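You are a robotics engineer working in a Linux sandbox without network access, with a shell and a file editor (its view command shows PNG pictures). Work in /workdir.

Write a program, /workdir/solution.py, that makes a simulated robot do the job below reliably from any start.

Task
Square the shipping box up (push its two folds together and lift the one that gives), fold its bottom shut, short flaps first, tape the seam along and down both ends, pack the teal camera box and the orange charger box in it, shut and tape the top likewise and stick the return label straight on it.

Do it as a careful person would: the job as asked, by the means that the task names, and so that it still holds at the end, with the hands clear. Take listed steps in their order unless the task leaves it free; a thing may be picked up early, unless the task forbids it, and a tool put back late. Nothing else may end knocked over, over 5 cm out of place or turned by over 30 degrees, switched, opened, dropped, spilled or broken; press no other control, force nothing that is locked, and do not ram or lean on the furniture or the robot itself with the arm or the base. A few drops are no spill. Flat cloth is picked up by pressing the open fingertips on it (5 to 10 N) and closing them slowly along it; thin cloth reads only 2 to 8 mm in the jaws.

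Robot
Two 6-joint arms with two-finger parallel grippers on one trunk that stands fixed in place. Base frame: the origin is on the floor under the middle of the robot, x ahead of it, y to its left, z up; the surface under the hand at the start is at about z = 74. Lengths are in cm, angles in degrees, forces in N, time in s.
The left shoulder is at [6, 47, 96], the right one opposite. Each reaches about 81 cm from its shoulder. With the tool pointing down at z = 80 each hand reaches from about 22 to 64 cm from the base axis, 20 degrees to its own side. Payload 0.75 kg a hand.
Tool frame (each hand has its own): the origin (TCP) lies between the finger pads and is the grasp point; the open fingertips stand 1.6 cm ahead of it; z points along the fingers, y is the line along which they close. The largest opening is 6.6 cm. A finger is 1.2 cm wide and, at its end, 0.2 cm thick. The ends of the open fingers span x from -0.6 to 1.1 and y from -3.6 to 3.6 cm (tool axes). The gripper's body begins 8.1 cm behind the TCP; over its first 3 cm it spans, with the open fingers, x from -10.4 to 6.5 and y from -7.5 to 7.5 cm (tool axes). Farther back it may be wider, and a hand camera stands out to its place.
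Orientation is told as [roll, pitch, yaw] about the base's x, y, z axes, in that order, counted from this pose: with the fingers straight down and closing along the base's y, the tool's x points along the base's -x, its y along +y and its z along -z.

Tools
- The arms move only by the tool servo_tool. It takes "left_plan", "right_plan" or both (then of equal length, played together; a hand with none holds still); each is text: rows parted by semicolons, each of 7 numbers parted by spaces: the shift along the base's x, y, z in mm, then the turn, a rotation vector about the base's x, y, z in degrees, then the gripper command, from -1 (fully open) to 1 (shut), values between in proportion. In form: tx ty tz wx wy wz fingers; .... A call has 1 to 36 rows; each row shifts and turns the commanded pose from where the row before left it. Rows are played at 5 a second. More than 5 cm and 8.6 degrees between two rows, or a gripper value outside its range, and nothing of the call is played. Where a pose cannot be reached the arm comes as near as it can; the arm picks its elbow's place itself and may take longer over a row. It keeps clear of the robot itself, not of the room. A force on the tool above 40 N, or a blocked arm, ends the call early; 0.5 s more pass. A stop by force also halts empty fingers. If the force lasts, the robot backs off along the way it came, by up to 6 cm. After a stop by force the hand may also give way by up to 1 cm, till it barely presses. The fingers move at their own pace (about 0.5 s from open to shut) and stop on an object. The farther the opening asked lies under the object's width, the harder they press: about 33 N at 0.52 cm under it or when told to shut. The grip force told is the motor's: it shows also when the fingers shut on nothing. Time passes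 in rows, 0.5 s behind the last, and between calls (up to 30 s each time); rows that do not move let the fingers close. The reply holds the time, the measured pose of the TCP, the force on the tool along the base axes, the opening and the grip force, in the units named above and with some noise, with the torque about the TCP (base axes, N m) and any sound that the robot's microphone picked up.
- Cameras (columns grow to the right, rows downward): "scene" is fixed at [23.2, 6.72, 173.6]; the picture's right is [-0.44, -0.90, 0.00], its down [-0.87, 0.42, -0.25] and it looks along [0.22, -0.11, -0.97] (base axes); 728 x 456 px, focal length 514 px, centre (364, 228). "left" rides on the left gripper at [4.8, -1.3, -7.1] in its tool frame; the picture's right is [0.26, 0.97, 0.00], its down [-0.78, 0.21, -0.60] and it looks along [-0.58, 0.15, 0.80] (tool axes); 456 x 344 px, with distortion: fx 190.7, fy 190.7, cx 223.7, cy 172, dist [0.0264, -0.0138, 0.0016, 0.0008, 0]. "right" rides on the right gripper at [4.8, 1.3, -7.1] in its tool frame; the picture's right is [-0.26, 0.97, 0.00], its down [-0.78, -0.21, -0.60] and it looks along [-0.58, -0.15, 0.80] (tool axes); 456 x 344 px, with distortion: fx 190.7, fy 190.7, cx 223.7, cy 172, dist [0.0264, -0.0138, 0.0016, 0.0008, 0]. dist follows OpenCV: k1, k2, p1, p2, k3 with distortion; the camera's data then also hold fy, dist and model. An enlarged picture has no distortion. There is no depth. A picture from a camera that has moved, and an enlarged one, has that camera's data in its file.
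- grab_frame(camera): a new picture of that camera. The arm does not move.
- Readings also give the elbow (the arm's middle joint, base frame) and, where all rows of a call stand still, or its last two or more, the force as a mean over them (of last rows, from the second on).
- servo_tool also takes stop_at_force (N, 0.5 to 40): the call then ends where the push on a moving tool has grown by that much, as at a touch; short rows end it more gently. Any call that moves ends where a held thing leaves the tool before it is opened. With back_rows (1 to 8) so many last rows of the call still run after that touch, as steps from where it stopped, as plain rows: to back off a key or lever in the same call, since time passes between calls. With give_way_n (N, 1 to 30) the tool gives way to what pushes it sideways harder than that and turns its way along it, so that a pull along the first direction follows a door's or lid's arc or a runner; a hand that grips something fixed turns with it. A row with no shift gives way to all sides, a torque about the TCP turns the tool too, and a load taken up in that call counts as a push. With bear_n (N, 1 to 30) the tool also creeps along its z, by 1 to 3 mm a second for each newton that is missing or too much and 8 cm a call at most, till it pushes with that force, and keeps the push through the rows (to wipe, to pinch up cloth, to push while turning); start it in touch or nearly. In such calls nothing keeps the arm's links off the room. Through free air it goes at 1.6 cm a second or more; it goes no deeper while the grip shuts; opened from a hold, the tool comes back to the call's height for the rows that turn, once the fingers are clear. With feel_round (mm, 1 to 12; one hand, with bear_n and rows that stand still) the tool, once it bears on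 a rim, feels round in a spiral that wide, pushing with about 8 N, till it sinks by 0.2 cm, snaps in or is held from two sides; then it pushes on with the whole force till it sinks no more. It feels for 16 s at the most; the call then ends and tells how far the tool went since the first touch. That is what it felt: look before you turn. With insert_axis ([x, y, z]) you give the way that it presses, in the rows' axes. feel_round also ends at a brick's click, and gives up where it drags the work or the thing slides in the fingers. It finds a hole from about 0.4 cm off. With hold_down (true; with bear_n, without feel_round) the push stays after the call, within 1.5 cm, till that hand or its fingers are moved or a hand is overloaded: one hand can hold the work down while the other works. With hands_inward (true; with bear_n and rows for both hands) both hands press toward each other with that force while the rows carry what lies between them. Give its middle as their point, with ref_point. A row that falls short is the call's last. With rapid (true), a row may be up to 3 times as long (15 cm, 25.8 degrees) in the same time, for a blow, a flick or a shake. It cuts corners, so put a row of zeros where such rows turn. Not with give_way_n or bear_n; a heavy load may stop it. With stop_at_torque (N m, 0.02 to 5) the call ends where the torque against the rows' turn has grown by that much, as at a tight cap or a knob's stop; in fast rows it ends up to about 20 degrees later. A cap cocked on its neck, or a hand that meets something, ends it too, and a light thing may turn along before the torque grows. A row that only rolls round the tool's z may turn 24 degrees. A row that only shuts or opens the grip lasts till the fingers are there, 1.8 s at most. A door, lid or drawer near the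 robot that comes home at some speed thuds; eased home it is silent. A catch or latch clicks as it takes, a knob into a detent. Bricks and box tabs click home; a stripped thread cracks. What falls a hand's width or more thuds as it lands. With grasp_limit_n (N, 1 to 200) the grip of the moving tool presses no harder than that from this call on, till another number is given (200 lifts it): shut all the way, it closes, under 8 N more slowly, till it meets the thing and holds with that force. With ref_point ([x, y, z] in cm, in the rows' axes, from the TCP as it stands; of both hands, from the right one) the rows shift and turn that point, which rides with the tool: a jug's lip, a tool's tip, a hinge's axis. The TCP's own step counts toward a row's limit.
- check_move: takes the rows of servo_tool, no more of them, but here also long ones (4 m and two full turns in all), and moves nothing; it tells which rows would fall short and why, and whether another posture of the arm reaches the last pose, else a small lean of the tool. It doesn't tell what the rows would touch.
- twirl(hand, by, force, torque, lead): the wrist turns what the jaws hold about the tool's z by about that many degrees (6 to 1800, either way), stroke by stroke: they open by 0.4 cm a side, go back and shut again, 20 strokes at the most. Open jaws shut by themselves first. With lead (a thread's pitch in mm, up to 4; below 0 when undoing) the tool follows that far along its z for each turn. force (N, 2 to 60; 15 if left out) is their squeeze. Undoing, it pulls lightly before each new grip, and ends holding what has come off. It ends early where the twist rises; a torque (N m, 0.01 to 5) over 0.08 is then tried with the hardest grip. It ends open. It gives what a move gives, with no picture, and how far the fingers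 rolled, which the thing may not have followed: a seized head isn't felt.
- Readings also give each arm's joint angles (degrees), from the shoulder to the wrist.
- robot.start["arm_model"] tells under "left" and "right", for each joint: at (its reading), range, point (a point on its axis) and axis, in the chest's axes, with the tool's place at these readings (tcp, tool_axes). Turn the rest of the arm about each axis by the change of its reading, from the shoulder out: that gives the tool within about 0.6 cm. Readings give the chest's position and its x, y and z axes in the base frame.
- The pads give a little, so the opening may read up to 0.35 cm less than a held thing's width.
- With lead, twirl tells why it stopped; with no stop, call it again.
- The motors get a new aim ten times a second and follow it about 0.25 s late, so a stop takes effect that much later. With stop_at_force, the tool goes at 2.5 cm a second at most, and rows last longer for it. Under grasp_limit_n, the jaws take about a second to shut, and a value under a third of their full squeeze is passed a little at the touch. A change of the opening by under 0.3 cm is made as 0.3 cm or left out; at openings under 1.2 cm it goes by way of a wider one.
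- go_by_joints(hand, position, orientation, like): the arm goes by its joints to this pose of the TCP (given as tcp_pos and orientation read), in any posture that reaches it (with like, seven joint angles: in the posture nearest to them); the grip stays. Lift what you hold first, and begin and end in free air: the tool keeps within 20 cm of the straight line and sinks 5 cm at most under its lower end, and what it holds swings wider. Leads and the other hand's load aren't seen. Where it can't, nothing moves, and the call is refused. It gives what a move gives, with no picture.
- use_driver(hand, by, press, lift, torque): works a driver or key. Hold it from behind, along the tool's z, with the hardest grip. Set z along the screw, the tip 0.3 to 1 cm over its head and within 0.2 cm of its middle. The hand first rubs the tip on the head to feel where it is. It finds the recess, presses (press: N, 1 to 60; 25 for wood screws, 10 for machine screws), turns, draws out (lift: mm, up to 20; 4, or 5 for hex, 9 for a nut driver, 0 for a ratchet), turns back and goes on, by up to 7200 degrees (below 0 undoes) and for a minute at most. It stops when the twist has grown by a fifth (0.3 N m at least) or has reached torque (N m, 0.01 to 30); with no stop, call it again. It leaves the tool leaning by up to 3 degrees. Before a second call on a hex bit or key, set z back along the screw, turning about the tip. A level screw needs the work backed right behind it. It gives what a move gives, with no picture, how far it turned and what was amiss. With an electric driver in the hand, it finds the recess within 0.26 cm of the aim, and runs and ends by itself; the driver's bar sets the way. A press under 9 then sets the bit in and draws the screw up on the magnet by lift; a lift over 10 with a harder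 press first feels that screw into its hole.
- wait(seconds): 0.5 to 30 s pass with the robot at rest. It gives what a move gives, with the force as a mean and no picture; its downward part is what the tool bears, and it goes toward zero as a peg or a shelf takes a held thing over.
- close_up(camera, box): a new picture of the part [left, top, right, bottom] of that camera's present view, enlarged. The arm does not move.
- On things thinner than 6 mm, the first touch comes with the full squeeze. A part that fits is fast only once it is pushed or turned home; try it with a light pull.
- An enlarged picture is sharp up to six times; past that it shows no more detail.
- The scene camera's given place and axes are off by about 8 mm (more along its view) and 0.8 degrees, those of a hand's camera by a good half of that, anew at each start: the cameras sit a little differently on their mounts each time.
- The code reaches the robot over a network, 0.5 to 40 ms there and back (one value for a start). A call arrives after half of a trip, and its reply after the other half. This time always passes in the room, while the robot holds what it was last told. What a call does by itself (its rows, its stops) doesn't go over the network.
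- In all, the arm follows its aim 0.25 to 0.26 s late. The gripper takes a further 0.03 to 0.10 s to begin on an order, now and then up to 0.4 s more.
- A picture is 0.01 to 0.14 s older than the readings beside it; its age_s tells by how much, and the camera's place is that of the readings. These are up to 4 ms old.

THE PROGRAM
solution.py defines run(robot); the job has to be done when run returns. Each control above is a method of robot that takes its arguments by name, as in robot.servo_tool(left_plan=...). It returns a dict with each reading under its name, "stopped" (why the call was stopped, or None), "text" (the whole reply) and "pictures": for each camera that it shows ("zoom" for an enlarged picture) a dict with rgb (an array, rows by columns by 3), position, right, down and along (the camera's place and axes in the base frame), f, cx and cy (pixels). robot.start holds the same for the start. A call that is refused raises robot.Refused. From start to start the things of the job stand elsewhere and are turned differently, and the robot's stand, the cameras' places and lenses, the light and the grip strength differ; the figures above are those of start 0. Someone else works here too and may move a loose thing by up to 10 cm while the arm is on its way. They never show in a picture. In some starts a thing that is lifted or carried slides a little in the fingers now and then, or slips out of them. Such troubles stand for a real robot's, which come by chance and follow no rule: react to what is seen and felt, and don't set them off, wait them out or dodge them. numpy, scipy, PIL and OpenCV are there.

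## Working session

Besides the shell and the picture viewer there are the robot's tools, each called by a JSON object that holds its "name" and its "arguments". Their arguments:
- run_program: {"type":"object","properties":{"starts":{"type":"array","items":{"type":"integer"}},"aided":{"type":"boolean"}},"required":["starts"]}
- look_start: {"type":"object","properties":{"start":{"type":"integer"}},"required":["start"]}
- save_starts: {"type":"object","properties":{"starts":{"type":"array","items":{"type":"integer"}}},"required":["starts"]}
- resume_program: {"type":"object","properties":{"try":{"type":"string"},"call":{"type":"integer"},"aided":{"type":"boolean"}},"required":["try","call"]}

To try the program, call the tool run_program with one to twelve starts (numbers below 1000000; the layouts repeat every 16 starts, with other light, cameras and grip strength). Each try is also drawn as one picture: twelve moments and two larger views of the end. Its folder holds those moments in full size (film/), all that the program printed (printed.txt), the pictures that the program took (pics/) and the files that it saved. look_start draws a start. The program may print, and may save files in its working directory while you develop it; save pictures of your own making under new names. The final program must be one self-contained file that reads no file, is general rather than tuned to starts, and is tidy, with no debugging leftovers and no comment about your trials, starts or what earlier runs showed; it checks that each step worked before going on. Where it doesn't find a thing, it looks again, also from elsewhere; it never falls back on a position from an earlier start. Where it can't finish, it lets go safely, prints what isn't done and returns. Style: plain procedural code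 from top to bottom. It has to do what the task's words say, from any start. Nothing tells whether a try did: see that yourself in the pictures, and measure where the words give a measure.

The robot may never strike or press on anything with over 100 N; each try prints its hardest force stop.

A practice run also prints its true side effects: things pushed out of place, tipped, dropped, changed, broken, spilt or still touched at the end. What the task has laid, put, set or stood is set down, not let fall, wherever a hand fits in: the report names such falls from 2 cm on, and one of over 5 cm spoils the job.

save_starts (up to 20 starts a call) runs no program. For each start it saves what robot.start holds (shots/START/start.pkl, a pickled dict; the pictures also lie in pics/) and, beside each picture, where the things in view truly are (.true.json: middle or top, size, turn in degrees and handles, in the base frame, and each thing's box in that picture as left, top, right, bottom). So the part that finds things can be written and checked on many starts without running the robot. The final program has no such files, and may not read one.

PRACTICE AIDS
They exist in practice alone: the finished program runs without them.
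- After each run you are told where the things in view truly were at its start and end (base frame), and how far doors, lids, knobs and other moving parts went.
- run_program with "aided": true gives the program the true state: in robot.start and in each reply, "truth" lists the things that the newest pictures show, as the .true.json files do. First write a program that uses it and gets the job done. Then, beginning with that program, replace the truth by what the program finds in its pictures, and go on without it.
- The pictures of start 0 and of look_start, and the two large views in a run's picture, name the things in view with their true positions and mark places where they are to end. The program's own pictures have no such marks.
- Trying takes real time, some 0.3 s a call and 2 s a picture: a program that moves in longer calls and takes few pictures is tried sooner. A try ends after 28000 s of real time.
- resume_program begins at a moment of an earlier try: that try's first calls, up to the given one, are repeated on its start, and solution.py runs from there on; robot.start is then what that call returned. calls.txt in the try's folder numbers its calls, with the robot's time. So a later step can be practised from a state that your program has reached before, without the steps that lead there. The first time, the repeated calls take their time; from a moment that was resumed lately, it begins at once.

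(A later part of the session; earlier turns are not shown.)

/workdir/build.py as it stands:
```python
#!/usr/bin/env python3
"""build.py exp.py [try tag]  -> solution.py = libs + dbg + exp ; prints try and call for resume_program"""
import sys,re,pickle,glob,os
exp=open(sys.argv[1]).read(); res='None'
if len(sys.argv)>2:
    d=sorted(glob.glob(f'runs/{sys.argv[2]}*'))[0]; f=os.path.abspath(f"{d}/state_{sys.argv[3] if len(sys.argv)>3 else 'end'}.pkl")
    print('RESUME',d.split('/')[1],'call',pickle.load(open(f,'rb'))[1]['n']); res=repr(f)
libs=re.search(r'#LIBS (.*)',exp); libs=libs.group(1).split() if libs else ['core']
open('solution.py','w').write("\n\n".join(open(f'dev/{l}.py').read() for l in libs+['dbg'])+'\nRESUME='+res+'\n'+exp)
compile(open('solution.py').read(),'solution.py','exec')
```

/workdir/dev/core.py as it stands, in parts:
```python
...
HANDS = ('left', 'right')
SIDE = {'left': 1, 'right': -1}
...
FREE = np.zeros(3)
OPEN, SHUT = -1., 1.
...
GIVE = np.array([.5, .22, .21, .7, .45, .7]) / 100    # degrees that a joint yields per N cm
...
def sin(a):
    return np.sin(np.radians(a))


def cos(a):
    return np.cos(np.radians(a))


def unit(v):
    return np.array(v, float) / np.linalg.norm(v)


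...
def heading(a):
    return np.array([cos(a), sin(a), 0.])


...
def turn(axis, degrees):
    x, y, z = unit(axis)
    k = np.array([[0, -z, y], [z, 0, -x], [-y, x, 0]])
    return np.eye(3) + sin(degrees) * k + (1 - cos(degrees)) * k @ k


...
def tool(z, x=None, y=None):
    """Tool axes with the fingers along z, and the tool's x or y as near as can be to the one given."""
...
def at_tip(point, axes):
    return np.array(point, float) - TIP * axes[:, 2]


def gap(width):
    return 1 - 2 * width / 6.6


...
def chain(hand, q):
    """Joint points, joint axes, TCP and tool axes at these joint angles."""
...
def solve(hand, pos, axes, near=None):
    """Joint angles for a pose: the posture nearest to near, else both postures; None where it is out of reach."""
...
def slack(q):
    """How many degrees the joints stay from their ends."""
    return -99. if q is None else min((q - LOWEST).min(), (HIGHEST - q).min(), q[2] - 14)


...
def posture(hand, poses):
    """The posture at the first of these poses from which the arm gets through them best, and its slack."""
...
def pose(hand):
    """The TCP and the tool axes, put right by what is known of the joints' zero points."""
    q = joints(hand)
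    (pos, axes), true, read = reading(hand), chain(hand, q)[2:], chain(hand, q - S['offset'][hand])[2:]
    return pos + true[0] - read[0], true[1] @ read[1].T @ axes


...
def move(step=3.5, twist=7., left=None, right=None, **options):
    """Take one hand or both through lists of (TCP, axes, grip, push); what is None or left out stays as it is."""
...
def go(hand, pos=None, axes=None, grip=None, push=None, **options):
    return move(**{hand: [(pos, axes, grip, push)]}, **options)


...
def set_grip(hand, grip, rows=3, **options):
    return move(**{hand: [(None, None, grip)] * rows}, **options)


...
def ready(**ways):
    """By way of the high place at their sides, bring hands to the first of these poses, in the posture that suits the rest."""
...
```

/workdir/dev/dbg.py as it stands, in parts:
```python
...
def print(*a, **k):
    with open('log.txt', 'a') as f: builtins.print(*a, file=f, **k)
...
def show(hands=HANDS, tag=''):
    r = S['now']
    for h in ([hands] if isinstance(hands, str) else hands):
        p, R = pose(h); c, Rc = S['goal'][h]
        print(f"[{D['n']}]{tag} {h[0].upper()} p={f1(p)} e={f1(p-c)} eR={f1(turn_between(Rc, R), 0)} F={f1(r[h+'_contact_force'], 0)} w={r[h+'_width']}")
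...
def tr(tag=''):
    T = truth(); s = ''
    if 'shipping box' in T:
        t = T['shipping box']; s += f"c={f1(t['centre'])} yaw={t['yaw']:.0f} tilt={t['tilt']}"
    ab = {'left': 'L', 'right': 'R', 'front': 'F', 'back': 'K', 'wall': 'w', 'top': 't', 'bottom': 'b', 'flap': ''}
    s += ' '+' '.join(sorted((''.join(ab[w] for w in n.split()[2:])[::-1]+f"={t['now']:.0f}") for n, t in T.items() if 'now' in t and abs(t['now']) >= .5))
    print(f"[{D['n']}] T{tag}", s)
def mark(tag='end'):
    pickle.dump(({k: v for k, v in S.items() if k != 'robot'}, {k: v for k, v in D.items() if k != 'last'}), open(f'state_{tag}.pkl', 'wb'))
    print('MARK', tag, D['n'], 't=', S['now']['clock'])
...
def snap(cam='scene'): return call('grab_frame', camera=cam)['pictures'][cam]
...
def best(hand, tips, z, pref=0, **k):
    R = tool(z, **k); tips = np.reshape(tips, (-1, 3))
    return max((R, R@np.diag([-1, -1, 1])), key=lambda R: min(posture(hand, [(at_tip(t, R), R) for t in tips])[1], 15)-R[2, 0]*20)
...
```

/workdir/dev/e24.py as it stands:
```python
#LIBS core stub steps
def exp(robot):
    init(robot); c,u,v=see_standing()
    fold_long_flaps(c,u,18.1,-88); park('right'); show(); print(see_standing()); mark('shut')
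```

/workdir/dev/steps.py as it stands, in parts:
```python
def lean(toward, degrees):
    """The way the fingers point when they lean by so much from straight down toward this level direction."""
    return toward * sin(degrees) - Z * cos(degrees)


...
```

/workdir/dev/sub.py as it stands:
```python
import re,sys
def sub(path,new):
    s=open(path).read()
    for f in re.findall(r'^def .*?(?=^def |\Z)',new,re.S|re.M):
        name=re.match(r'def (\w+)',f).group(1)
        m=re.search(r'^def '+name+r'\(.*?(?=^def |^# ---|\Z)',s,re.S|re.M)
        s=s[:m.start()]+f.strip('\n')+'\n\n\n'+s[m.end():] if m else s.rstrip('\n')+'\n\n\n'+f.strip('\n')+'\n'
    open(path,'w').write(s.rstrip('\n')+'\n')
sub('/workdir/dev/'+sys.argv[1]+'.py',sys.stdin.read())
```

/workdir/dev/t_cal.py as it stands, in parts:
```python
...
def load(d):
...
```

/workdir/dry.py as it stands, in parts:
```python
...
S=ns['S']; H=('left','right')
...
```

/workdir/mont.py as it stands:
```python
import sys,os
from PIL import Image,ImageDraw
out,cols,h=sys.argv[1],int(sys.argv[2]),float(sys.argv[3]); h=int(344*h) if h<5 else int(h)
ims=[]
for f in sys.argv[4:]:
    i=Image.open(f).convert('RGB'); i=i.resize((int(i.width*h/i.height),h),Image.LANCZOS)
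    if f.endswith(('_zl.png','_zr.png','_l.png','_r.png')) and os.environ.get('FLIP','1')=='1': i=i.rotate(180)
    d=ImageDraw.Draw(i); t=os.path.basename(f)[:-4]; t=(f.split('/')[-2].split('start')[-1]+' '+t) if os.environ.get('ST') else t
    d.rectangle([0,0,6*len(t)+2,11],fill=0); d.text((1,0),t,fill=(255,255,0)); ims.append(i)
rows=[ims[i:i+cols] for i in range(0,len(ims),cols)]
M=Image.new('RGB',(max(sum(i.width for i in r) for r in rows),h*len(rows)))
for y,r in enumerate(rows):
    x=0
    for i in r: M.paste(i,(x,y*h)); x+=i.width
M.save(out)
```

View /workdir/pics/m.png

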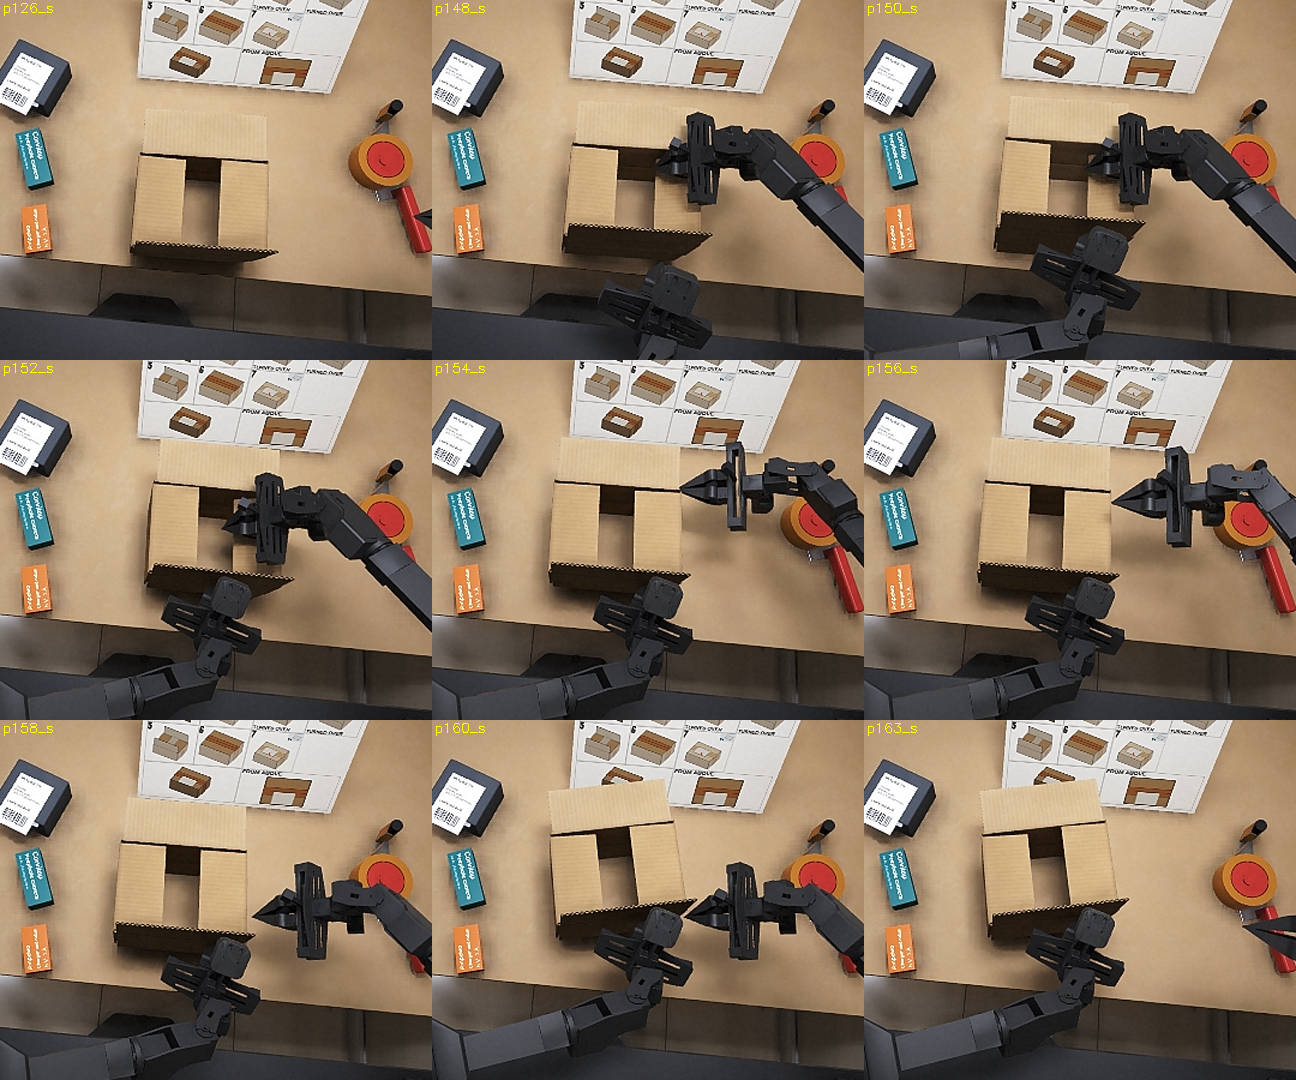

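```bash
cd /workdir && python3 dev/sub.py steps <<'E'
def fold_long_flaps(c, u, rim, far_angle):
    """Fold the far long flap with the right hand and the near one with the left; the left ends holding both down."""
    v = np.cross(u, Z)
    left = tool(lean(unit(v - .3 * u), 50), x=-Z)

    def pushing(hand, a, off=0.):
        out = -SIDE[hand] * v
        axes = left if hand == 'left' else tool(lean(u, np.interp(a, (-40, 50), (62, 42))), x=u)
        radius = np.interp(a, (-60, 0, 40, 90), (6, 6.8, 6, 5.5))
        along = -3.5 if hand == 'left' else np.interp(a, (-90, 0, 90), (-8, -7, -8.5))
        tip = c + along * u + 8.2 * out + rim * Z + radius * (Z * cos(a) - out * sin(a)) + (.5 + off) * (out * cos(a) + Z * sin(a))
        return at_tip(tip, axes), axes
    near = [pushing('left', a) for a in range(0, 91, 10)]
    far = [pushing('right', a) for a in range(int(far_angle), 85, 10)] + [pushing('right', 90)]
    pinch = tool(lean(-u, 35), x=-u)
    hold = c - u - 8.2 * v + (rim + 4.5) * Z
    under = pushing('right', far_angle, 2)
    ready(left=[(hold - 9 * pinch[:, 2], pinch), (hold, pinch), *near], right=[(under[0] - 9 * u + 7 * Z, under[1]), *far])
    move(left=[(None, None, OPEN), (hold,)], right=[(None, None, SHUT), (under[0] - 7 * u,)], step=2)
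    set_grip('left', SHUT, 4)
    move(left=[(None, None, None, -8 * Z)], right=[under], step=2); show(); snap(); tr()
    move(right=far[:9], step=.9); show(); snap(); tr()
    move(right=far[9:] + [(None, None, None, -15 * Z)], step=.9); show(); snap(); tr(); mark('far')
    go('left', push=FREE)
    set_grip('left', gap(4))
    move(left=[(hold - 8 * pinch[:, 2],), (pushing('left', 0, 5)[0] + 3 * Z, left, SHUT), pushing('left', 0, 1.2)], step=2); show(); snap(); tr()
    move(left=near[:5], step=.7); show(); snap(); tr()
    move(left=near[5:] + [(None, None, None, -6 * Z)], step=.7); show(); snap(); tr(); mark('near')
    hold = near[-1][0] + 4.2 * v
    move(left=[(None, None, None, FREE), (near[-1][0] + .7 * Z,), (hold + .7 * Z,), (hold,), (None, None, None, -12 * Z)], step=.7); show(); snap(); tr()
    move(right=[(None, None, None, FREE), (far[-1][0] + 2 * Z,), (far[-1][0] + 10 * Z - 8 * u,)], step=2)
E
python3 build.py dev/e24.py 045 short && python3 dry.py 3 | grep -v tips
```

```text
RESUME 045_start3 call 125
MARK far 136 t= 20.59999999999997
MARK near 144 t= 33.69999999999995
(array([38., -8., 74.]), array([0., 1., 0.]), array([1., 0., 0.]))
MARK shut 148 t= 41.20000000000004

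dry t= 41
```

{"name": "resume_program", "arguments": {"try": "045_start3", "call": 125, "aided": true}}

```text
start 3: the program ran to its end; ended at 253 s after 25 calls; force stops 0; side effects: none; picture: runs/047_start3/film.png
truly, at the start (base frame, cm): shipping box middle [41.5, 0.0, 74.2], turned -70.0 degrees; teal camera box middle [47.2, 26.9, 76.1], turned -158.0 degrees; shipping box inside top [37.3, -1.5, 82.3], turned -70.0 degrees; orange charger box middle [33.0, 24.6, 75.7], turned 14.0 degrees; return label middle [61.4, 30.5, 81.5], turned -112.0 degrees; shipping box left bottom flap middle [32.3, -0.1, 74.8], turned to 0.0 degrees (shut 90.0, open 0.0); shipping box front bottom flap middle [32.9, -3.1, 74.2], turned to 0.0 degrees (shut 90.0, open 0.0); shipping box left wall middle [40.5, 2.8, 74.8], turned to 2.0 degrees (shut 90.0, open 0.0); shipping box back bottom flap middle [38.3, -18.2, 75.1], turned to 0.0 degrees (shut 90.0, open 0.0); shipping box back wall middle [46.9, -15.1, 75.1], turned to 178.0 degrees (shut 90.0, open 0.0); shipping box left top flap middle [48.7, 5.8, 74.8], turned to 0.0 degrees (shut 90.0, open 0.0); shipping box front top flap middle [50.1, 3.0, 74.2], turned to 0.0 degrees (shut 90.0, open 0.0); shipping box back top flap middle [55.5, -12.0, 75.1], turned to 0.0 degrees (shut 90.0, open 0.0); label feeder middle [63.8, 29.5, 77.7], turned -112.0 degrees
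truly, at the end (base frame, cm): shipping box middle [42.7, -2.1, 87.1], turned -110.0 degrees; teal camera box middle [47.1, 27.0, 76.1], turned -159.0 degrees; shipping box inside top [50.4, -5.0, 91.6], turned -110.0 degrees; orange charger box middle [33.0, 24.6, 75.7], turned 14.0 degrees; return label middle [61.4, 30.5, 81.5], turned -112.0 degrees; shipping box front bottom flap middle [42.8, -2.2, 96.3], turned to 1.3 degrees (shut 90.0, open 0.0); shipping box right bottom flap middle [48.0, -12.0, 91.7], turned to 91.1 degrees (shut 90.0, open 0.0); shipping box right wall middle [46.4, -15.8, 87.1], turned to 87.6 degrees (shut 90.0, open 0.0); shipping box front top flap middle [42.7, -2.1, 78.0], turned to -0.3 degrees (shut 90.0, open 0.0); shipping box left bottom flap middle [52.6, 1.5, 91.7], turned to 92.3 degrees (shut 90.0, open 0.0); shipping box back bottom flap middle [56.0, -7.7, 95.8], turned to 28.5 degrees (shut 90.0, open 0.0); shipping box back wall middle [57.8, -8.4, 87.1], turned to 92.4 degrees (shut 90.0, open 0.0); shipping box left wall middle [54.2, 5.2, 87.1], turned to 87.6 degrees (shut 90.0, open 0.0); shipping box back top flap middle [57.7, -8.4, 78.0], turned to 2.5 degrees (shut 90.0, open 0.0); shipping box left top flap middle [54.2, 5.2, 78.4], turned to 0.0 degrees (shut 90.0, open 0.0); shipping box leaflet middle [77.7, -13.2, 87.3], turned -90.0 degrees
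truly, parts that move: shipping box left bottom flap turns from 90 (shut) to 0 (open) degrees: 0 at the start, 0 to 92.8 on the way, 92.3 at the end; shipping box front bottom flap turns from 90 (shut) to 0 (open) degrees: 0 at the start, 0 to 12.6 on the way, 1.3 at the end; shipping box left wall turns from 90 (shut) to 0 (open) degrees: 2 at the start, 2 to 92.3 on the way, 87.6 at the end; shipping box back bottom flap turns from 90 (shut) to 0 (open) degrees: 0 at the start, -88.4 to 90.5 on the way, 28.5 at the end; shipping box back wall turns from 90 (shut) to 0 (open) degrees: 178 at the start, 87.7 to 178 on the way, 92.4 at the end; shipping box left top flap turns from 90 (shut) to 0 (open) degrees: 0 at the start, 0 to 0 on the way, 0 at the end; shipping box front top flap turns from 90 (shut) to 0 (open) degrees: 0 at the start, -5 to 6.3 on the way, -0.3 at the end; shipping box back top flap turns from 90 (shut) to 0 (open) degrees: 0 at the start, -0.1 to 16.3 on the way, 2.5 at the end
```

```bash
cd /workdir && ./l 047 160 && ./crop 047 260,100,620,420 1.0 3 ''
```

```text
== 047_start3
[126] T c=30.1 -5.5 87.1 yaw=-89 tilt=90 bF=1 bK=-88 bL=92 bR=91 tF=2 wK=91 wL=89 wR=89
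[132] L p=30.0 -6.7 97.0 e=-0.1 -0.1 0.4 eR=-1 0 0 F=-5 6 9 w=0.24
[132] R p=52.9 -14.9 90.7 e=0.2 -0.3 0.2 eR=-0 -0 -0 F=-11 -4 3 w=0.0
[133] T c=29.8 -5.5 87.1 yaw=-89 tilt=90 bK=-82 bL=92 bR=91 tF=1 wK=88 wL=92 wR=92
[134] L p=29.6 -6.8 97.0 e=-0.4 -0.2 0.4 eR=-0 1 0 F=-4 5 11 w=0.24
[134] R p=49.0 -14.9 98.8 e=0.9 -1.3 -0.8 eR=-0 1 -2 F=15 1 -4 w=0.0
[135] T c=29.8 -5.5 87.1 yaw=-88 tilt=85 bF=5 bK=-12 bL=92 bR=91 tF=-5 wK=88 wL=92 wR=92
[136] L p=29.6 -6.8 97.0 e=-0.5 -0.2 0.4 eR=-0 1 0 F=-3 3 12 w=0.24
[136] R p=41.2 -15.1 93.7 e=0.1 -0.1 -0.1 eR=0 -0 -1 F=-2 -0 16 w=0.0
[137] T c=29.3 -5.5 87.1 yaw=-88 tilt=90 bF=1 bK=90 bL=92 bR=92 tF=6 wK=90 wL=90 wR=90
MARK far 137 t= 231.3
[140] L p=27.4 -8.7 100.1 e=0.2 0.1 0.2 eR=-0 0 0 F=0 -2 3 w=0.0
[140] R p=41.2 -15.1 93.6 e=0.1 -0.1 -0.2 eR=0 -0 -0 F=2 2 17 w=0.0
[141] T c=29.3 -5.5 87.1 yaw=-88 tilt=90 bF=1 bK=90 bL=92 bR=92 tF=6 wK=90 wL=90 wR=90
[142] L p=29.5 -10.0 98.5 e=-2.9 -1.3 0.4 eR=-1 0 -3 F=-7 3 4 w=0.0
[142] R p=41.5 -15.3 93.7 e=0.4 -0.4 -0.1 eR=0 -0 -1 F=3 1 16 w=0.0
[143] T c=29.6 -5.7 87.3 yaw=-88 tilt=90 bF=13 bK=90 bL=92 bR=92 tF=4 wK=90 wL=90 wR=90
[144] L p=29.7 -10.7 93.5 e=-4.7 -2.1 -0.1 eR=-1 1 -4 F=-10 -7 11 w=0.0
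[144] R p=42.1 -15.9 93.7 e=1.0 -0.9 -0.1 eR=0 -1 -2 F=4 -0 14 w=0.0
[145] T c=31.3 -5.0 87.7 yaw=-93 tilt=90 bF=2 bK=90 bL=92 bR=92 tF=-1 wK=90 wL=90 wR=90
MARK near 145 t= 245.1
[146] L p=33.4 -11.1 93.3 e=-5.2 -2.5 -0.4 eR=-0 1 -5 F=-12 4 16 w=0.0
[146] R p=43.1 -17.1 93.4 e=2.0 -2.1 -0.4 eR=-1 -1 -4 F=8 -5 14 w=0.0
[147] T c=38.3 -2.8 88.6 yaw=-113 tilt=91 bF=1 bK=90 bL=93 bR=93 tF=-4 tK=16 tR=1 wK=90 wL=90 wR=90
[149] L p=38.4 -8.1 91.2 e=-0.2 0.5 -2.5 eR=2 2 1 F=1 -1 2 w=0.0
[149] R p=35.4 -25.7 117.2 e=-0.2 -0.0 -0.0 eR=-0 0 0 F=7 2 5 w=0.0
[150] T c=42.7 -2.1 87.1 yaw=-110 tilt=90 bF=1 bK=28 bL=92 bR=91 tK=2 tR=1 wK=92 wL=88 wR=88
(array([50.25, -5.25, 74.  ]), array([ 0.34,  0.94, -0.  ]), array([ 0.94, -0.34,  0.  ]))
MARK shut 150 t= 252.8
```

View /workdir/pics/m.png

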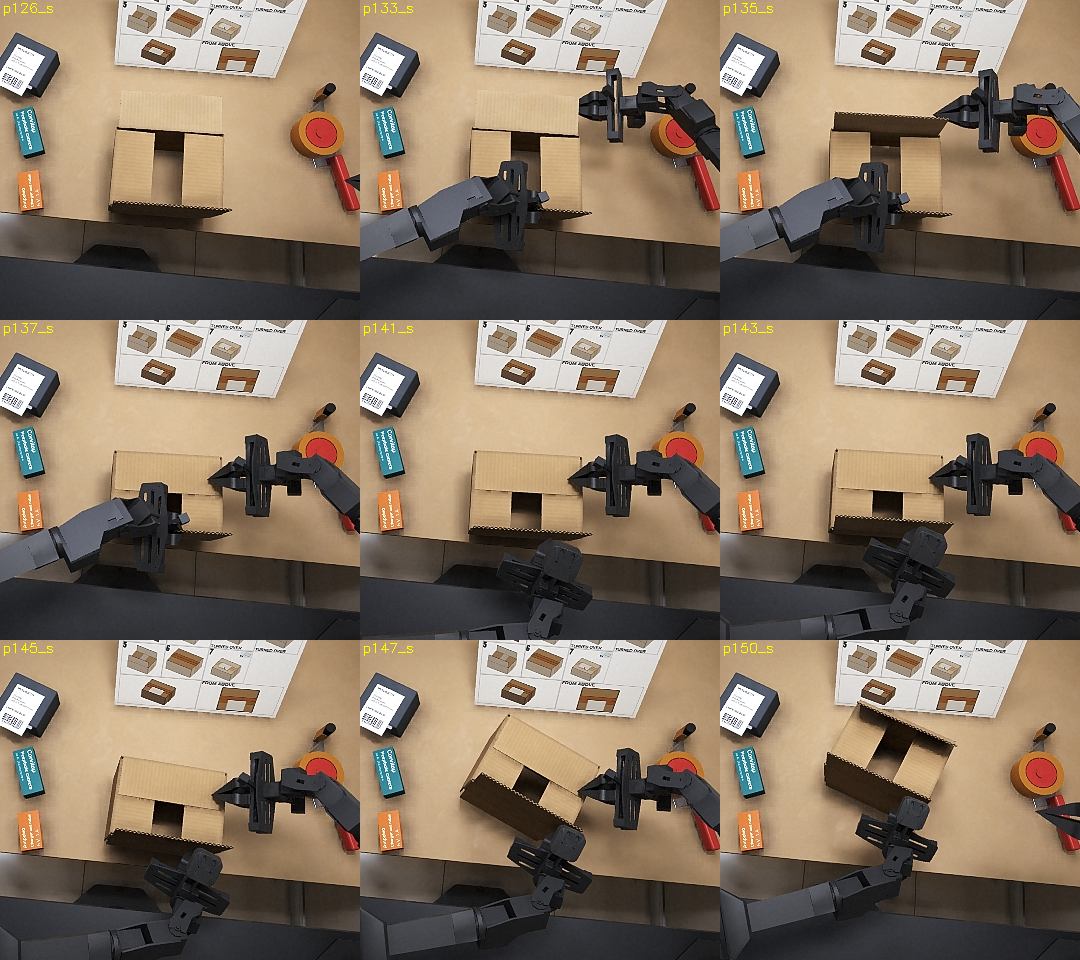

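```bash
cd /workdir && python3 dev/sub.py core <<'E'
def plough(hand, poses, most=12., close=.8):
    """Go through these poses against something that resists, pushing the harder the farther the hand stays behind."""
    for pos, axes in poses:
        for _ in range(4):
            points, joint_axes, tcp, _ = chain(hand, S['joints'][hand])
            levers = np.cross(joint_axes, tcp - points)
            softness = levers.T @ (np.radians(GIVE)[:, None] * levers) + .1 * np.eye(3)
            push = S['push'][hand] + np.linalg.solve(softness, S['goal'][hand][0] - pose(hand)[0])
            go(hand, pos, axes, push=push * min(1, most / np.linalg.norm(push)), step=1.)
            if np.linalg.norm(pos - pose(hand)[0]) < close:
                break
E
python3 - <<'E'
s=open('/workdir/dev/steps.py').read()
s=s.replace("""    move(right=far[:9], step=.9); show(); snap(); tr()
    move(right=far[9:] + [(None, None, None, -15 * Z)], step=.9); show(); snap(); tr(); mark('far')
""","""    plough('right', far[:-1])
    move(right=[(*far[-1], None, -15 * Z)], step=.9); show(); snap(); tr(); mark('far')
""").replace("""    move(left=near[:5], step=.7); show(); snap(); tr()
    move(left=near[5:] + [(None, None, None, -6 * Z)], step=.7); show(); snap(); tr(); mark('near')
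""","""    for p in near[:-1]:
        plough('left', [p]); show('left'); print('   ', S['push']['left'])
    move(left=[(*near[-1], None, -6 * Z)], step=.7); show(); snap(); tr(); mark('near')
""").replace("radius = np.interp(a, (-60, 0, 40, 90), (6, 6.8, 6, 5.5))","radius = np.interp(a, (-60, 0, 40, 90), (6, 6.8, 6.4, 5.7))")
open('/workdir/dev/steps.py','w').write(s)
E
python3 build.py dev/e24.py 045 short && python3 dry.py 3 | grep '!!'
```

```text
RESUME 045_start3 call 125
```

{"name": "resume_program", "arguments": {"try": "045_start3", "call": 125, "aided": true}}

```text
start 3: the program ran to its end; ended at 269 s after 53 calls; force stops 0; side effects: parcel back bottom is still touched; parcel front bottom is still touched; picture: runs/048_start3/film.png
truly, at the start (base frame, cm): shipping box middle [41.5, 0.0, 74.2], turned -70.0 degrees; teal camera box middle [47.2, 26.9, 76.1], turned -158.0 degrees; shipping box inside top [37.3, -1.5, 82.3], turned -70.0 degrees; orange charger box middle [33.0, 24.6, 75.7], turned 14.0 degrees; return label middle [61.4, 30.5, 81.5], turned -112.0 degrees; shipping box left bottom flap middle [32.3, -0.1, 74.8], turned to 0.0 degrees (shut 90.0, open 0.0); shipping box front bottom flap middle [32.9, -3.1, 74.2], turned to 0.0 degrees (shut 90.0, open 0.0); shipping box left wall middle [40.5, 2.8, 74.8], turned to 2.0 degrees (shut 90.0, open 0.0); shipping box back bottom flap middle [38.3, -18.2, 75.1], turned to 0.0 degrees (shut 90.0, open 0.0); shipping box back wall middle [46.9, -15.1, 75.1], turned to 178.0 degrees (shut 90.0, open 0.0); shipping box left top flap middle [48.7, 5.8, 74.8], turned to 0.0 degrees (shut 90.0, open 0.0); shipping box front top flap middle [50.1, 3.0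, 74.2], turned to 0.0 degrees (shut 90.0, open 0.0); shipping box back top flap middle [55.5, -12.0, 75.1], turned to 0.0 degrees (shut 90.0, open 0.0); label feeder middle [63.8, 29.5, 77.7], turned -112.0 degrees
truly, at the end (base frame, cm): shipping box middle [30.3, -5.6, 87.1], turned -90.0 degrees; teal camera box middle [47.1, 27.0, 76.1], turned -159.0 degrees; shipping box inside top [38.5, -5.6, 91.6], turned -90.0 degrees; orange charger box middle [33.0, 24.6, 75.7], turned 14.0 degrees; return label middle [61.4, 30.5, 81.5], turned -112.0 degrees; shipping box right bottom flap middle [38.6, -13.0, 91.6], turned to 92.5 degrees (shut 90.0, open 0.0); shipping box back bottom flap middle [42.6, -6.2, 92.2], turned to 90.4 degrees (shut 90.0, open 0.0); shipping box front bottom flap middle [34.4, -5.6, 92.4], turned to 87.0 degrees (shut 90.0, open 0.0); shipping box left bottom flap middle [38.3, 1.2, 91.7], turned to 92.3 degrees (shut 90.0, open 0.0); shipping box right wall middle [38.5, -17.1, 87.1], turned to 87.6 degrees (shut 90.0, open 0.0); shipping box back wall middle [46.6, -6.2, 87.1], turned to 92.4 degrees (shut 90.0, open 0.0); shipping box left wall middle [38.5, 5.3, 87.1], turned to 87.6 degrees (shut 90.0, open 0.0); shipping box front top flap middle [30.5, -5.6, 78.0], turned to 2.8 degrees (shut 90.0, open 0.0); shipping box left top flap middle [38.5, 5.3, 78.4], turned to -0.0 degrees (shut 90.0, open 0.0); shipping box leaflet middle [77.7, -13.2, 87.3], turned -90.0 degrees; red tape gun middle [49.7, -45.2, 76.9], turned 17.0 degrees
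truly, parts that move: shipping box left bottom flap turns from 90 (shut) to 0 (open) degrees: 0 at the start, 0 to 92.5 on the way, 92.3 at the end; shipping box front bottom flap turns from 90 (shut) to 0 (open) degrees: 0 at the start, -0.1 to 90.3 on the way, 87 at the end; shipping box left wall turns from 90 (shut) to 0 (open) degrees: 2 at the start, 2 to 92.3 on the way, 87.6 at the end; shipping box back bottom flap turns from 90 (shut) to 0 (open) degrees: 0 at the start, -88.4 to 90.4 on the way, 90.4 at the end; shipping box back wall turns from 90 (shut) to 0 (open) degrees: 178 at the start, 87.7 to 178 on the way, 92.4 at the end; shipping box left top flap turns from 90 (shut) to 0 (open) degrees: 0 at the start, 0 to 0 on the way, -0 at the end; shipping box front top flap turns from 90 (shut) to 0 (open) degrees: 0 at the start, -6.3 to 6.9 on the way, 2.8 at the end; shipping box back top flap turns from 90 (shut) to 0 (open) degrees: 0 at the start, 0 to 0.4 on the way, 0.4 at the end
```

```bash
cd /workdir && ./l 048 160 5 && ./crop 048 260,100,620,420 1.0 3 '' 
```

```text
== 048_start3
[153] L p=29.7 -6.8 97.0 e=-0.4 -0.2 0.4 eR=-0 0 0 F=-0 0 11 w=0.24
[153] R p=40.6 -14.8 93.7 e=-0.3 0.2 -0.1 eR=0 0 0 F=-0 0 19 w=0.0
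[154] T c=29.4 -5.6 87.1 yaw=-88 tilt=90 bK=90 bL=92 bR=91 tF=7 wK=92 wL=88 wR=88
MARK far 154 t= 241.1
[157] L p=27.4 -8.7 100.2 e=0.2 0.1 0.2 eR=-0 0 0 F=0 -2 5 w=0.0
[157] R p=40.8 -14.8 93.7 e=-0.2 0.2 -0.1 eR=0 0 -0 F=1 1 18 w=0.0
[158] T c=29.6 -5.6 87.1 yaw=-88 tilt=90 bF=1 bK=90 bL=92 bR=91 tF=6 wK=92 wL=88 wR=88
[159] L p=28.4 -8.8 100.0 e=-0.1 -0.0 0.1 eR=-0 0 -0 F=-3 15 -1 w=0.0
    [-0.25 -0.57 -0.82]
[161] L p=29.0 -9.0 99.9 e=-0.6 -0.3 0.1 eR=-0 0 -1 F=-5 14 -1 w=0.0
    [ 2.31 -0.32 -1.62]
[163] L p=30.0 -9.1 99.5 e=-0.7 -0.4 0.0 eR=-0 0 -1 F=-6 6 2 w=0.0
    [ 5.98  1.42 -2.25]
[164] L p=31.4 -8.9 99.3 e=-0.3 -0.2 0.3 eR=-0 0 -0 F=-8 14 0 w=0.0
    [ 7.44  2.4  -2.37]
[165] L p=32.5 -8.9 98.7 e=-0.1 -0.2 0.3 eR=-0 0 -0 F=-8 4 4 w=0.0
    [ 8.19  2.75 -3.28]
[166] L p=33.6 -8.6 97.9 e=0.2 0.1 0.3 eR=-0 -1 0 F=-4 -7 9 w=0.0
    [ 8.33  3.39 -4.33]
[167] L p=34.4 -8.5 96.8 e=0.5 0.1 0.2 eR=-0 -1 0 F=-3 -6 9 w=0.0
    [ 7.96  3.24 -5.34]
[168] L p=35.0 -8.4 95.7 e=0.6 0.3 0.0 eR=-0 -1 1 F=-1 -6 8 w=0.0
    [ 6.82  3.23 -5.84]
[171] L p=34.8 -8.5 94.3 e=0.2 0.1 -0.3 eR=0 -0 0 F=-0 2 4 w=0.0
    [ 1.21  0.27 -4.52]
[172] L p=34.8 -8.7 94.3 e=0.2 -0.1 0.6 eR=-0 -1 0 F=0 1 12 w=0.0
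[172] R p=41.2 -15.1 93.7 e=0.2 -0.2 -0.1 eR=0 -0 -1 F=2 2 17 w=0.0
[173] T c=30.3 -5.6 87.1 yaw=-90 tilt=90 bF=90 bK=90 bL=92 bR=91 tF=3 wK=92 wL=88 wR=88
MARK near 173 t= 261.5
[174] L p=38.7 -8.8 94.2 e=-0.1 -0.2 0.6 eR=-1 -1 -0 F=2 -9 19 w=0.0
[174] R p=41.1 -15.1 93.7 e=0.2 -0.2 -0.1 eR=0 -0 -1 F=1 2 17 w=0.0
[175] T c=30.2 -5.6 87.1 yaw=-90 tilt=90 bF=87 bK=90 bL=92 bR=91 tF=3 wK=92 wL=88 wR=88
[177] L p=38.7 -8.8 94.2 e=-0.1 -0.2 0.6 eR=-1 -1 -0 F=2 -7 18 w=0.0
[177] R p=35.5 -25.7 117.3 e=-0.2 -0.0 -0.0 eR=-0 0 -0 F=8 3 4 w=0.0
[178] T c=30.3 -5.6 87.1 yaw=-90 tilt=90 bF=87 bK=90 bL=92 bR=92 tF=3 wK=92 wL=88 wR=88
(array([38.45, -5.9 , 74.  ]), array([-0.,  1., -0.]), array([ 1.,  0., -0.]))
MARK shut 178 t= 269.2
```

View /workdir/pics/m.png

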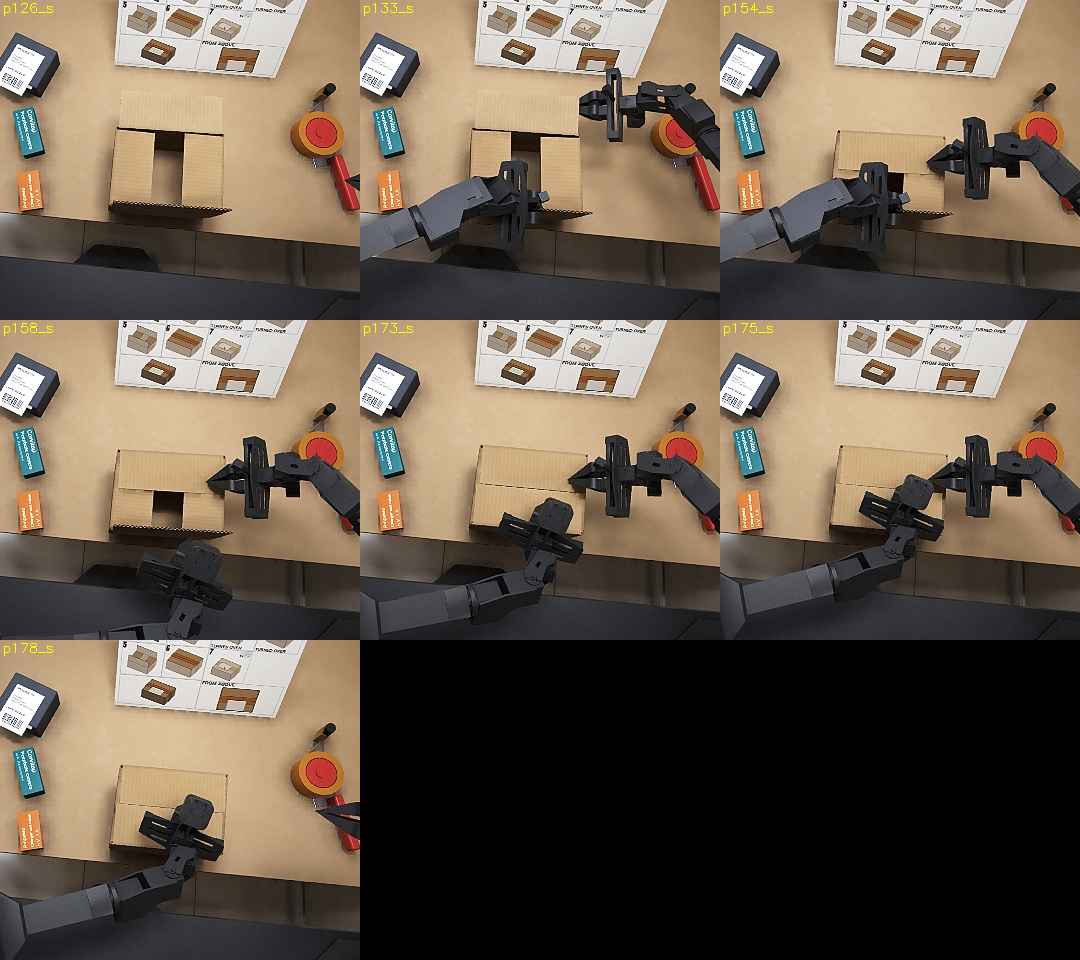

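```bash
cd /workdir; grep -l gun dev/e*.py; cat runs/036_start3/solution.py | sed -n '/^RESUME/,$p'; cut -c1-170 runs/036_start3/log.txt | head -40; ls runs/036_start3/p*.png runs/025_start3/p*.png | xargs -n1 basename | tr '\n' ' '
```

```text
dev/e10.py
dev/e15.py
dev/e18.py
dev/e2.py
dev/e9.py
RESUME=None
def exp(robot):
    init(robot); sync()
    for y in (-16,-28):
        for slope,rot,yaw in ((35,0,0),(35,20,0),(35,0,15),(35,20,15),(45,30,0),(45,45,0),(45,30,15),(55,45,0),(55,0,0)):
            v=heading(yaw); u=np.cross(Z,v)
            R=tool(v*cos(slope)-Z*sin(slope),x=-u); n=R[:,1]*np.sign(R[2,1]); R=turn(n,rot)@R
            at=lambda P: at_tip(P,R)+3.3*n
            s=check('right',[(at([44,y,88]),R)]+[(at([44-k,y,74.2]),R) for k in range(0,26)])
            m=re.search(r'row (\d+): ([^;]*)',s)
            print(y,slope,rot,yaw,f1(R[:,2],2),(46-int(m.group(1)),m.group(2)[:60]) if m else s[:60])
    g=np.array([49.7,-45.2,76.9]); a=heading(17); b=np.cross(Z,a)
    R=tool(-Z,x=-a); G=g-a*8.3-b*1.7
    go('right',G+Z*8,R,OPEN); go('right',G-Z*.2,step=1.5)
    set_grip('right',SHUT,6,grasp_limit_n=8)
    shift('right',Z*30+a*8,step=1); call('wait',seconds=2)
    set_grip('right',SHUT,6,grasp_limit_n=200); gun()
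    R=tool(-Z,y=X); go('right',np.array([36,-14,112.]),R,step=2.5,twist=5); mark('held')
    P=np.array([33,-14,89.])
    p,RL=look_pose('left',P+Y*22,P); swing('left',p+Z*4,RL); go('left',p); zoom('left',P,9); gun()
    go('right',np.array([33,-14,112.]),tool(-Z,y=Y),twist=5); go('right',np.array([30,-14,112.]),tool(-Z,y=-X),twist=5); zoom('left',P,9); zoom('left',P-Z*2,4); gun()
-16 35 0 0 0.82 0.00 -0.57 (31, "the arm would meet the robot's body")
-16 35 20 0 0.77 0.34 -0.54 (31, "the arm would meet the robot's body")
-16 35 0 15 0.79 0.21 -0.57 (30, "the arm would meet the robot's body")
-16 35 20 15 0.66 0.53 -0.54 (44, 'joint 4 at its end (1 is at the shoulder)')
-16 45 30 0 0.61 0.50 -0.61 (45, "the arm can't take that pose from this posture")
-16 45 45 0 0.50 0.71 -0.50 (45, "the arm can't take that pose from this posture")
-16 45 30 15 0.46 0.64 -0.61 (44, 'joint 6 at its end (1 is at the shoulder)')
-16 55 45 0 0.41 0.71 -0.58 (44, 'joint 6 at its end (1 is at the shoulder)')
-16 55 0 0 0.57 0.00 -0.82 (27, "the arm would meet the robot's body")
-28 35 0 0 0.82 0.00 -0.57 (31, "the arm would meet the robot's body")
-28 35 20 0 0.77 0.34 -0.54 (31, "the arm would meet the robot's body")
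-28 35 0 15 0.79 0.21 -0.57 (30, "the arm would meet the robot's body")
-28 35 20 15 0.66 0.53 -0.54 (45, "the arm can't take that pose from this posture")
-28 45 30 0 0.61 0.50 -0.61 (45, "the arm can't take that pose from this posture")
-28 45 45 0 0.50 0.71 -0.50 (45, 'joint 6 at its end (1 is at the shoulder)')
-28 45 30 15 0.46 0.64 -0.61 (45, 'joint 6 at its end (1 is at the shoulder)')
-28 55 45 0 0.41 0.71 -0.58 (44, 'joint 6 at its end (1 is at the shoulder)')
-28 55 0 0 0.57 0.00 -0.82 (27, "the arm would meet the robot's body")
[26] GUN c=49.8 -46.2 95.2 yaw=-124.0 tilt=97 in tool: h=-1.2 -0.3 1.9 c-h=1.0 0.8 9.4 w=2.17 g=29.8
MARK held 27 t= 28.1
[30] GUN c=38.6 -15.3 100.6 yaw=-3.0 tilt=90 in tool: h=-1.5 0.5 1.9 c-h=0.0 2.3 9.2 w=2.17 g=29.7
[34] GUN c=29.6 -14.2 100.0 yaw=-68.0 tilt=99 in tool: h=-1.0 -0.8 2.0 c-h=1.4 1.0 9.3 w=2.17 g=29.5
p014_r.png p016_zs.png p030_zl.png p033_zl.png p034_zl.png 
```

```bash
cd /workdir && python3 mont.py pics/m.png 3 0.9 runs/036_start3/p03[034]_zl.png; cp pics/m.png pics/gun3.png; python3 - <<'E'
import cv2,glob
im=cv2.imread(glob.glob('/workdir/runs/036_start3/p033_zl.png')[0]); print(im.shape)
E
```

```text
(347, 456, 3)
```

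View /workdir/pics/gun3.png

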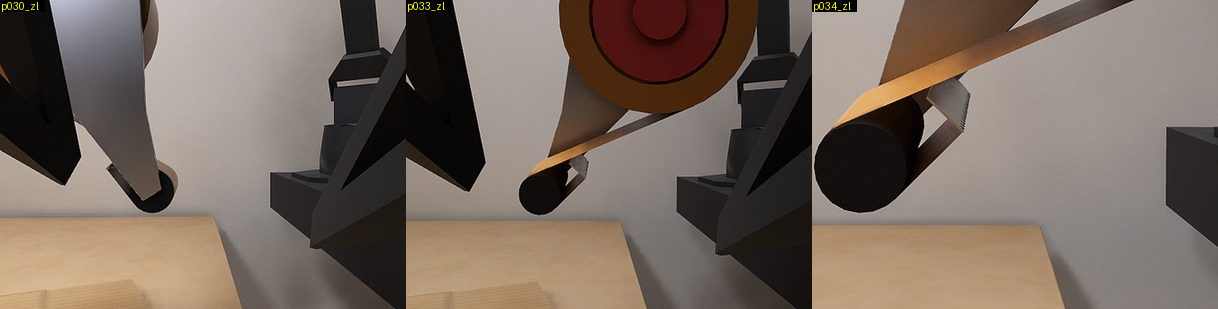

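```bash
cd /workdir && python3 - <<'E'
import json,glob
for f in glob.glob('runs/048_start3/p178_s.json'):
    for t in json.load(open(f))['truth']:
        if 'gun' in t['name']: print(t)
E
cat > dev/t_reach.py <<'E'
exec(open('/workdir/dev/core.py').read()); exec(open('/workdir/dev/steps.py').read())
np.set_printoptions(precision=1,suppress=True,linewidth=200)
S['shoulder']={'right':np.array([6,-47,96.]),'left':np.array([6,47,96.])}; S['joints']={h:np.array([50,20,80,0,80,50.]) for h in HANDS}
def body(h,q):
    P,_,t,m=chain(h,q)
    pts=[(p,3.) for p in np.linspace(P[2],P[3],9)]+[(p,3.5) for p in np.linspace(P[1],P[2],6)]+[(t+m@p,r) for p,r in (([0,0,-20],3.5),([0,0,-16],3),([0,0,-12],3),([0,4,-10],2.2),([0,-4,-10],2.2),([-7.5,0,-9.5],3),([4.8,0,-8],1.8),([0,0,-5],2),([0,0,-1],1))]
    return np.array([p for p,r in pts]),np.array([r for p,r in pts])
def gunpose(P,m,psi,phi):
    G=tool(-m*cos(psi)-Z*sin(psi),y=-m*sin(psi)+Z*cos(psi)); R=turn(G[:,1],-phi)@G
    return P-G@[0,-3.3,23.5],R,G
def gunbody(P,G): return np.array([P+G@p for p in ([0,0,0],[0,1,-5],[0,5.7,-12],[0,0,-11],[0,3.3,-19],[0,3.3,-28])]),np.array([2.6,3,5.8,3,2,2.])
def dist(a,b): return (np.linalg.norm(a[0][:,None]-b[0][None],axis=-1)-a[1][:,None]-b[1][None]).min()
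if __name__=='__main__':
  for x0,y0,yaw in ((38,-6,0),(38,-10,0),(42,-10,0),(38,-8,-15),(42,-10,-15),(38,-12,-15),(42,-13,-15),(38,-12,-30),(42,-14,-30)):
    c=np.array([x0,y0,74.]); u=heading(90+yaw); v=np.cross(u,Z); best=[]
    for phi in (0,15,30,45,60):
      W=[gunpose(c+a*u+z*Z,-u,psi,phi) +(c+a*u+z*Z,) for a,z,psi in ((15,13,78),(11,13,78),(11,16,68),(11,19.7,55),(5,19.7,55))]
      qs=[solve('right',w[0],w[1]) for w in W]
      if any(q is None for q in qs): continue
      sl=min(max(slack(q[0]),slack(q[1])) for q in qs)
      for ly in (10,25,40):
        for ll in (45,55):
          for lu in (0,-3.5):
            R=tool(lean(turn(Z,-ly)@v,ll),x=-Z); p=at_tip(c+lu*u+1.5*v+19*Z,R); q,s2=posture('left',[(p,R)])
            if q is None: continue
            B=body('left',q); d=min(dist(B,body('right',k[0])) for k in qs); dg=min(dist(B,gunbody(w[3],w[2])) for w in W)
            best.append((min(sl,s2,d*2,dg*3+4),phi,ly,ll,lu,round(sl),round(s2),round(d,1),round(dg,1)))
    best.sort(reverse=True); print(x0,y0,yaw,[tuple(float(round(x,1)) for x in b) for b in best[:2]])
E
python3 dev/t_reach.py
```

```text
38 -6 0 [(-3.0, 60.0, 10.0, 55.0, -3.5, 19.0, 22.0, 5.0, -2.3), (-4.5, 60.0, 10.0, 45.0, -3.5, 19.0, 19.0, 2.5, -2.8)]
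38 -10 0 [(-3.0, 60.0, 10.0, 55.0, -3.5, 39.0, 5.0, 5.8, -2.3), (-3.0, 45.0, 10.0, 55.0, -3.5, 30.0, 5.0, 6.5, -2.3)]
42 -10 0 [(-6.5, 60.0, 25.0, 45.0, -3.5, 35.0, 9.0, 0.7, -3.5), (-6.5, 45.0, 25.0, 45.0, -3.5, 19.0, 9.0, 2.4, -3.5)]
38 -8 -15 []
42 -10 -15 []
38 -12 -15 [(-3.0, 60.0, 10.0, 55.0, -3.5, 25.0, 16.0, 6.1, -2.3), (-3.0, 45.0, 10.0, 55.0, -3.5, 10.0, 16.0, 6.5, -2.3)]
42 -13 -15 [(-6.6, 60.0, 25.0, 55.0, -3.5, 20.0, 17.0, 3.8, -3.5), (-8.3, 60.0, 40.0, 45.0, -3.5, 20.0, 13.0, -1.4, -4.1)]
38 -12 -30 []
42 -14 -30 []
```

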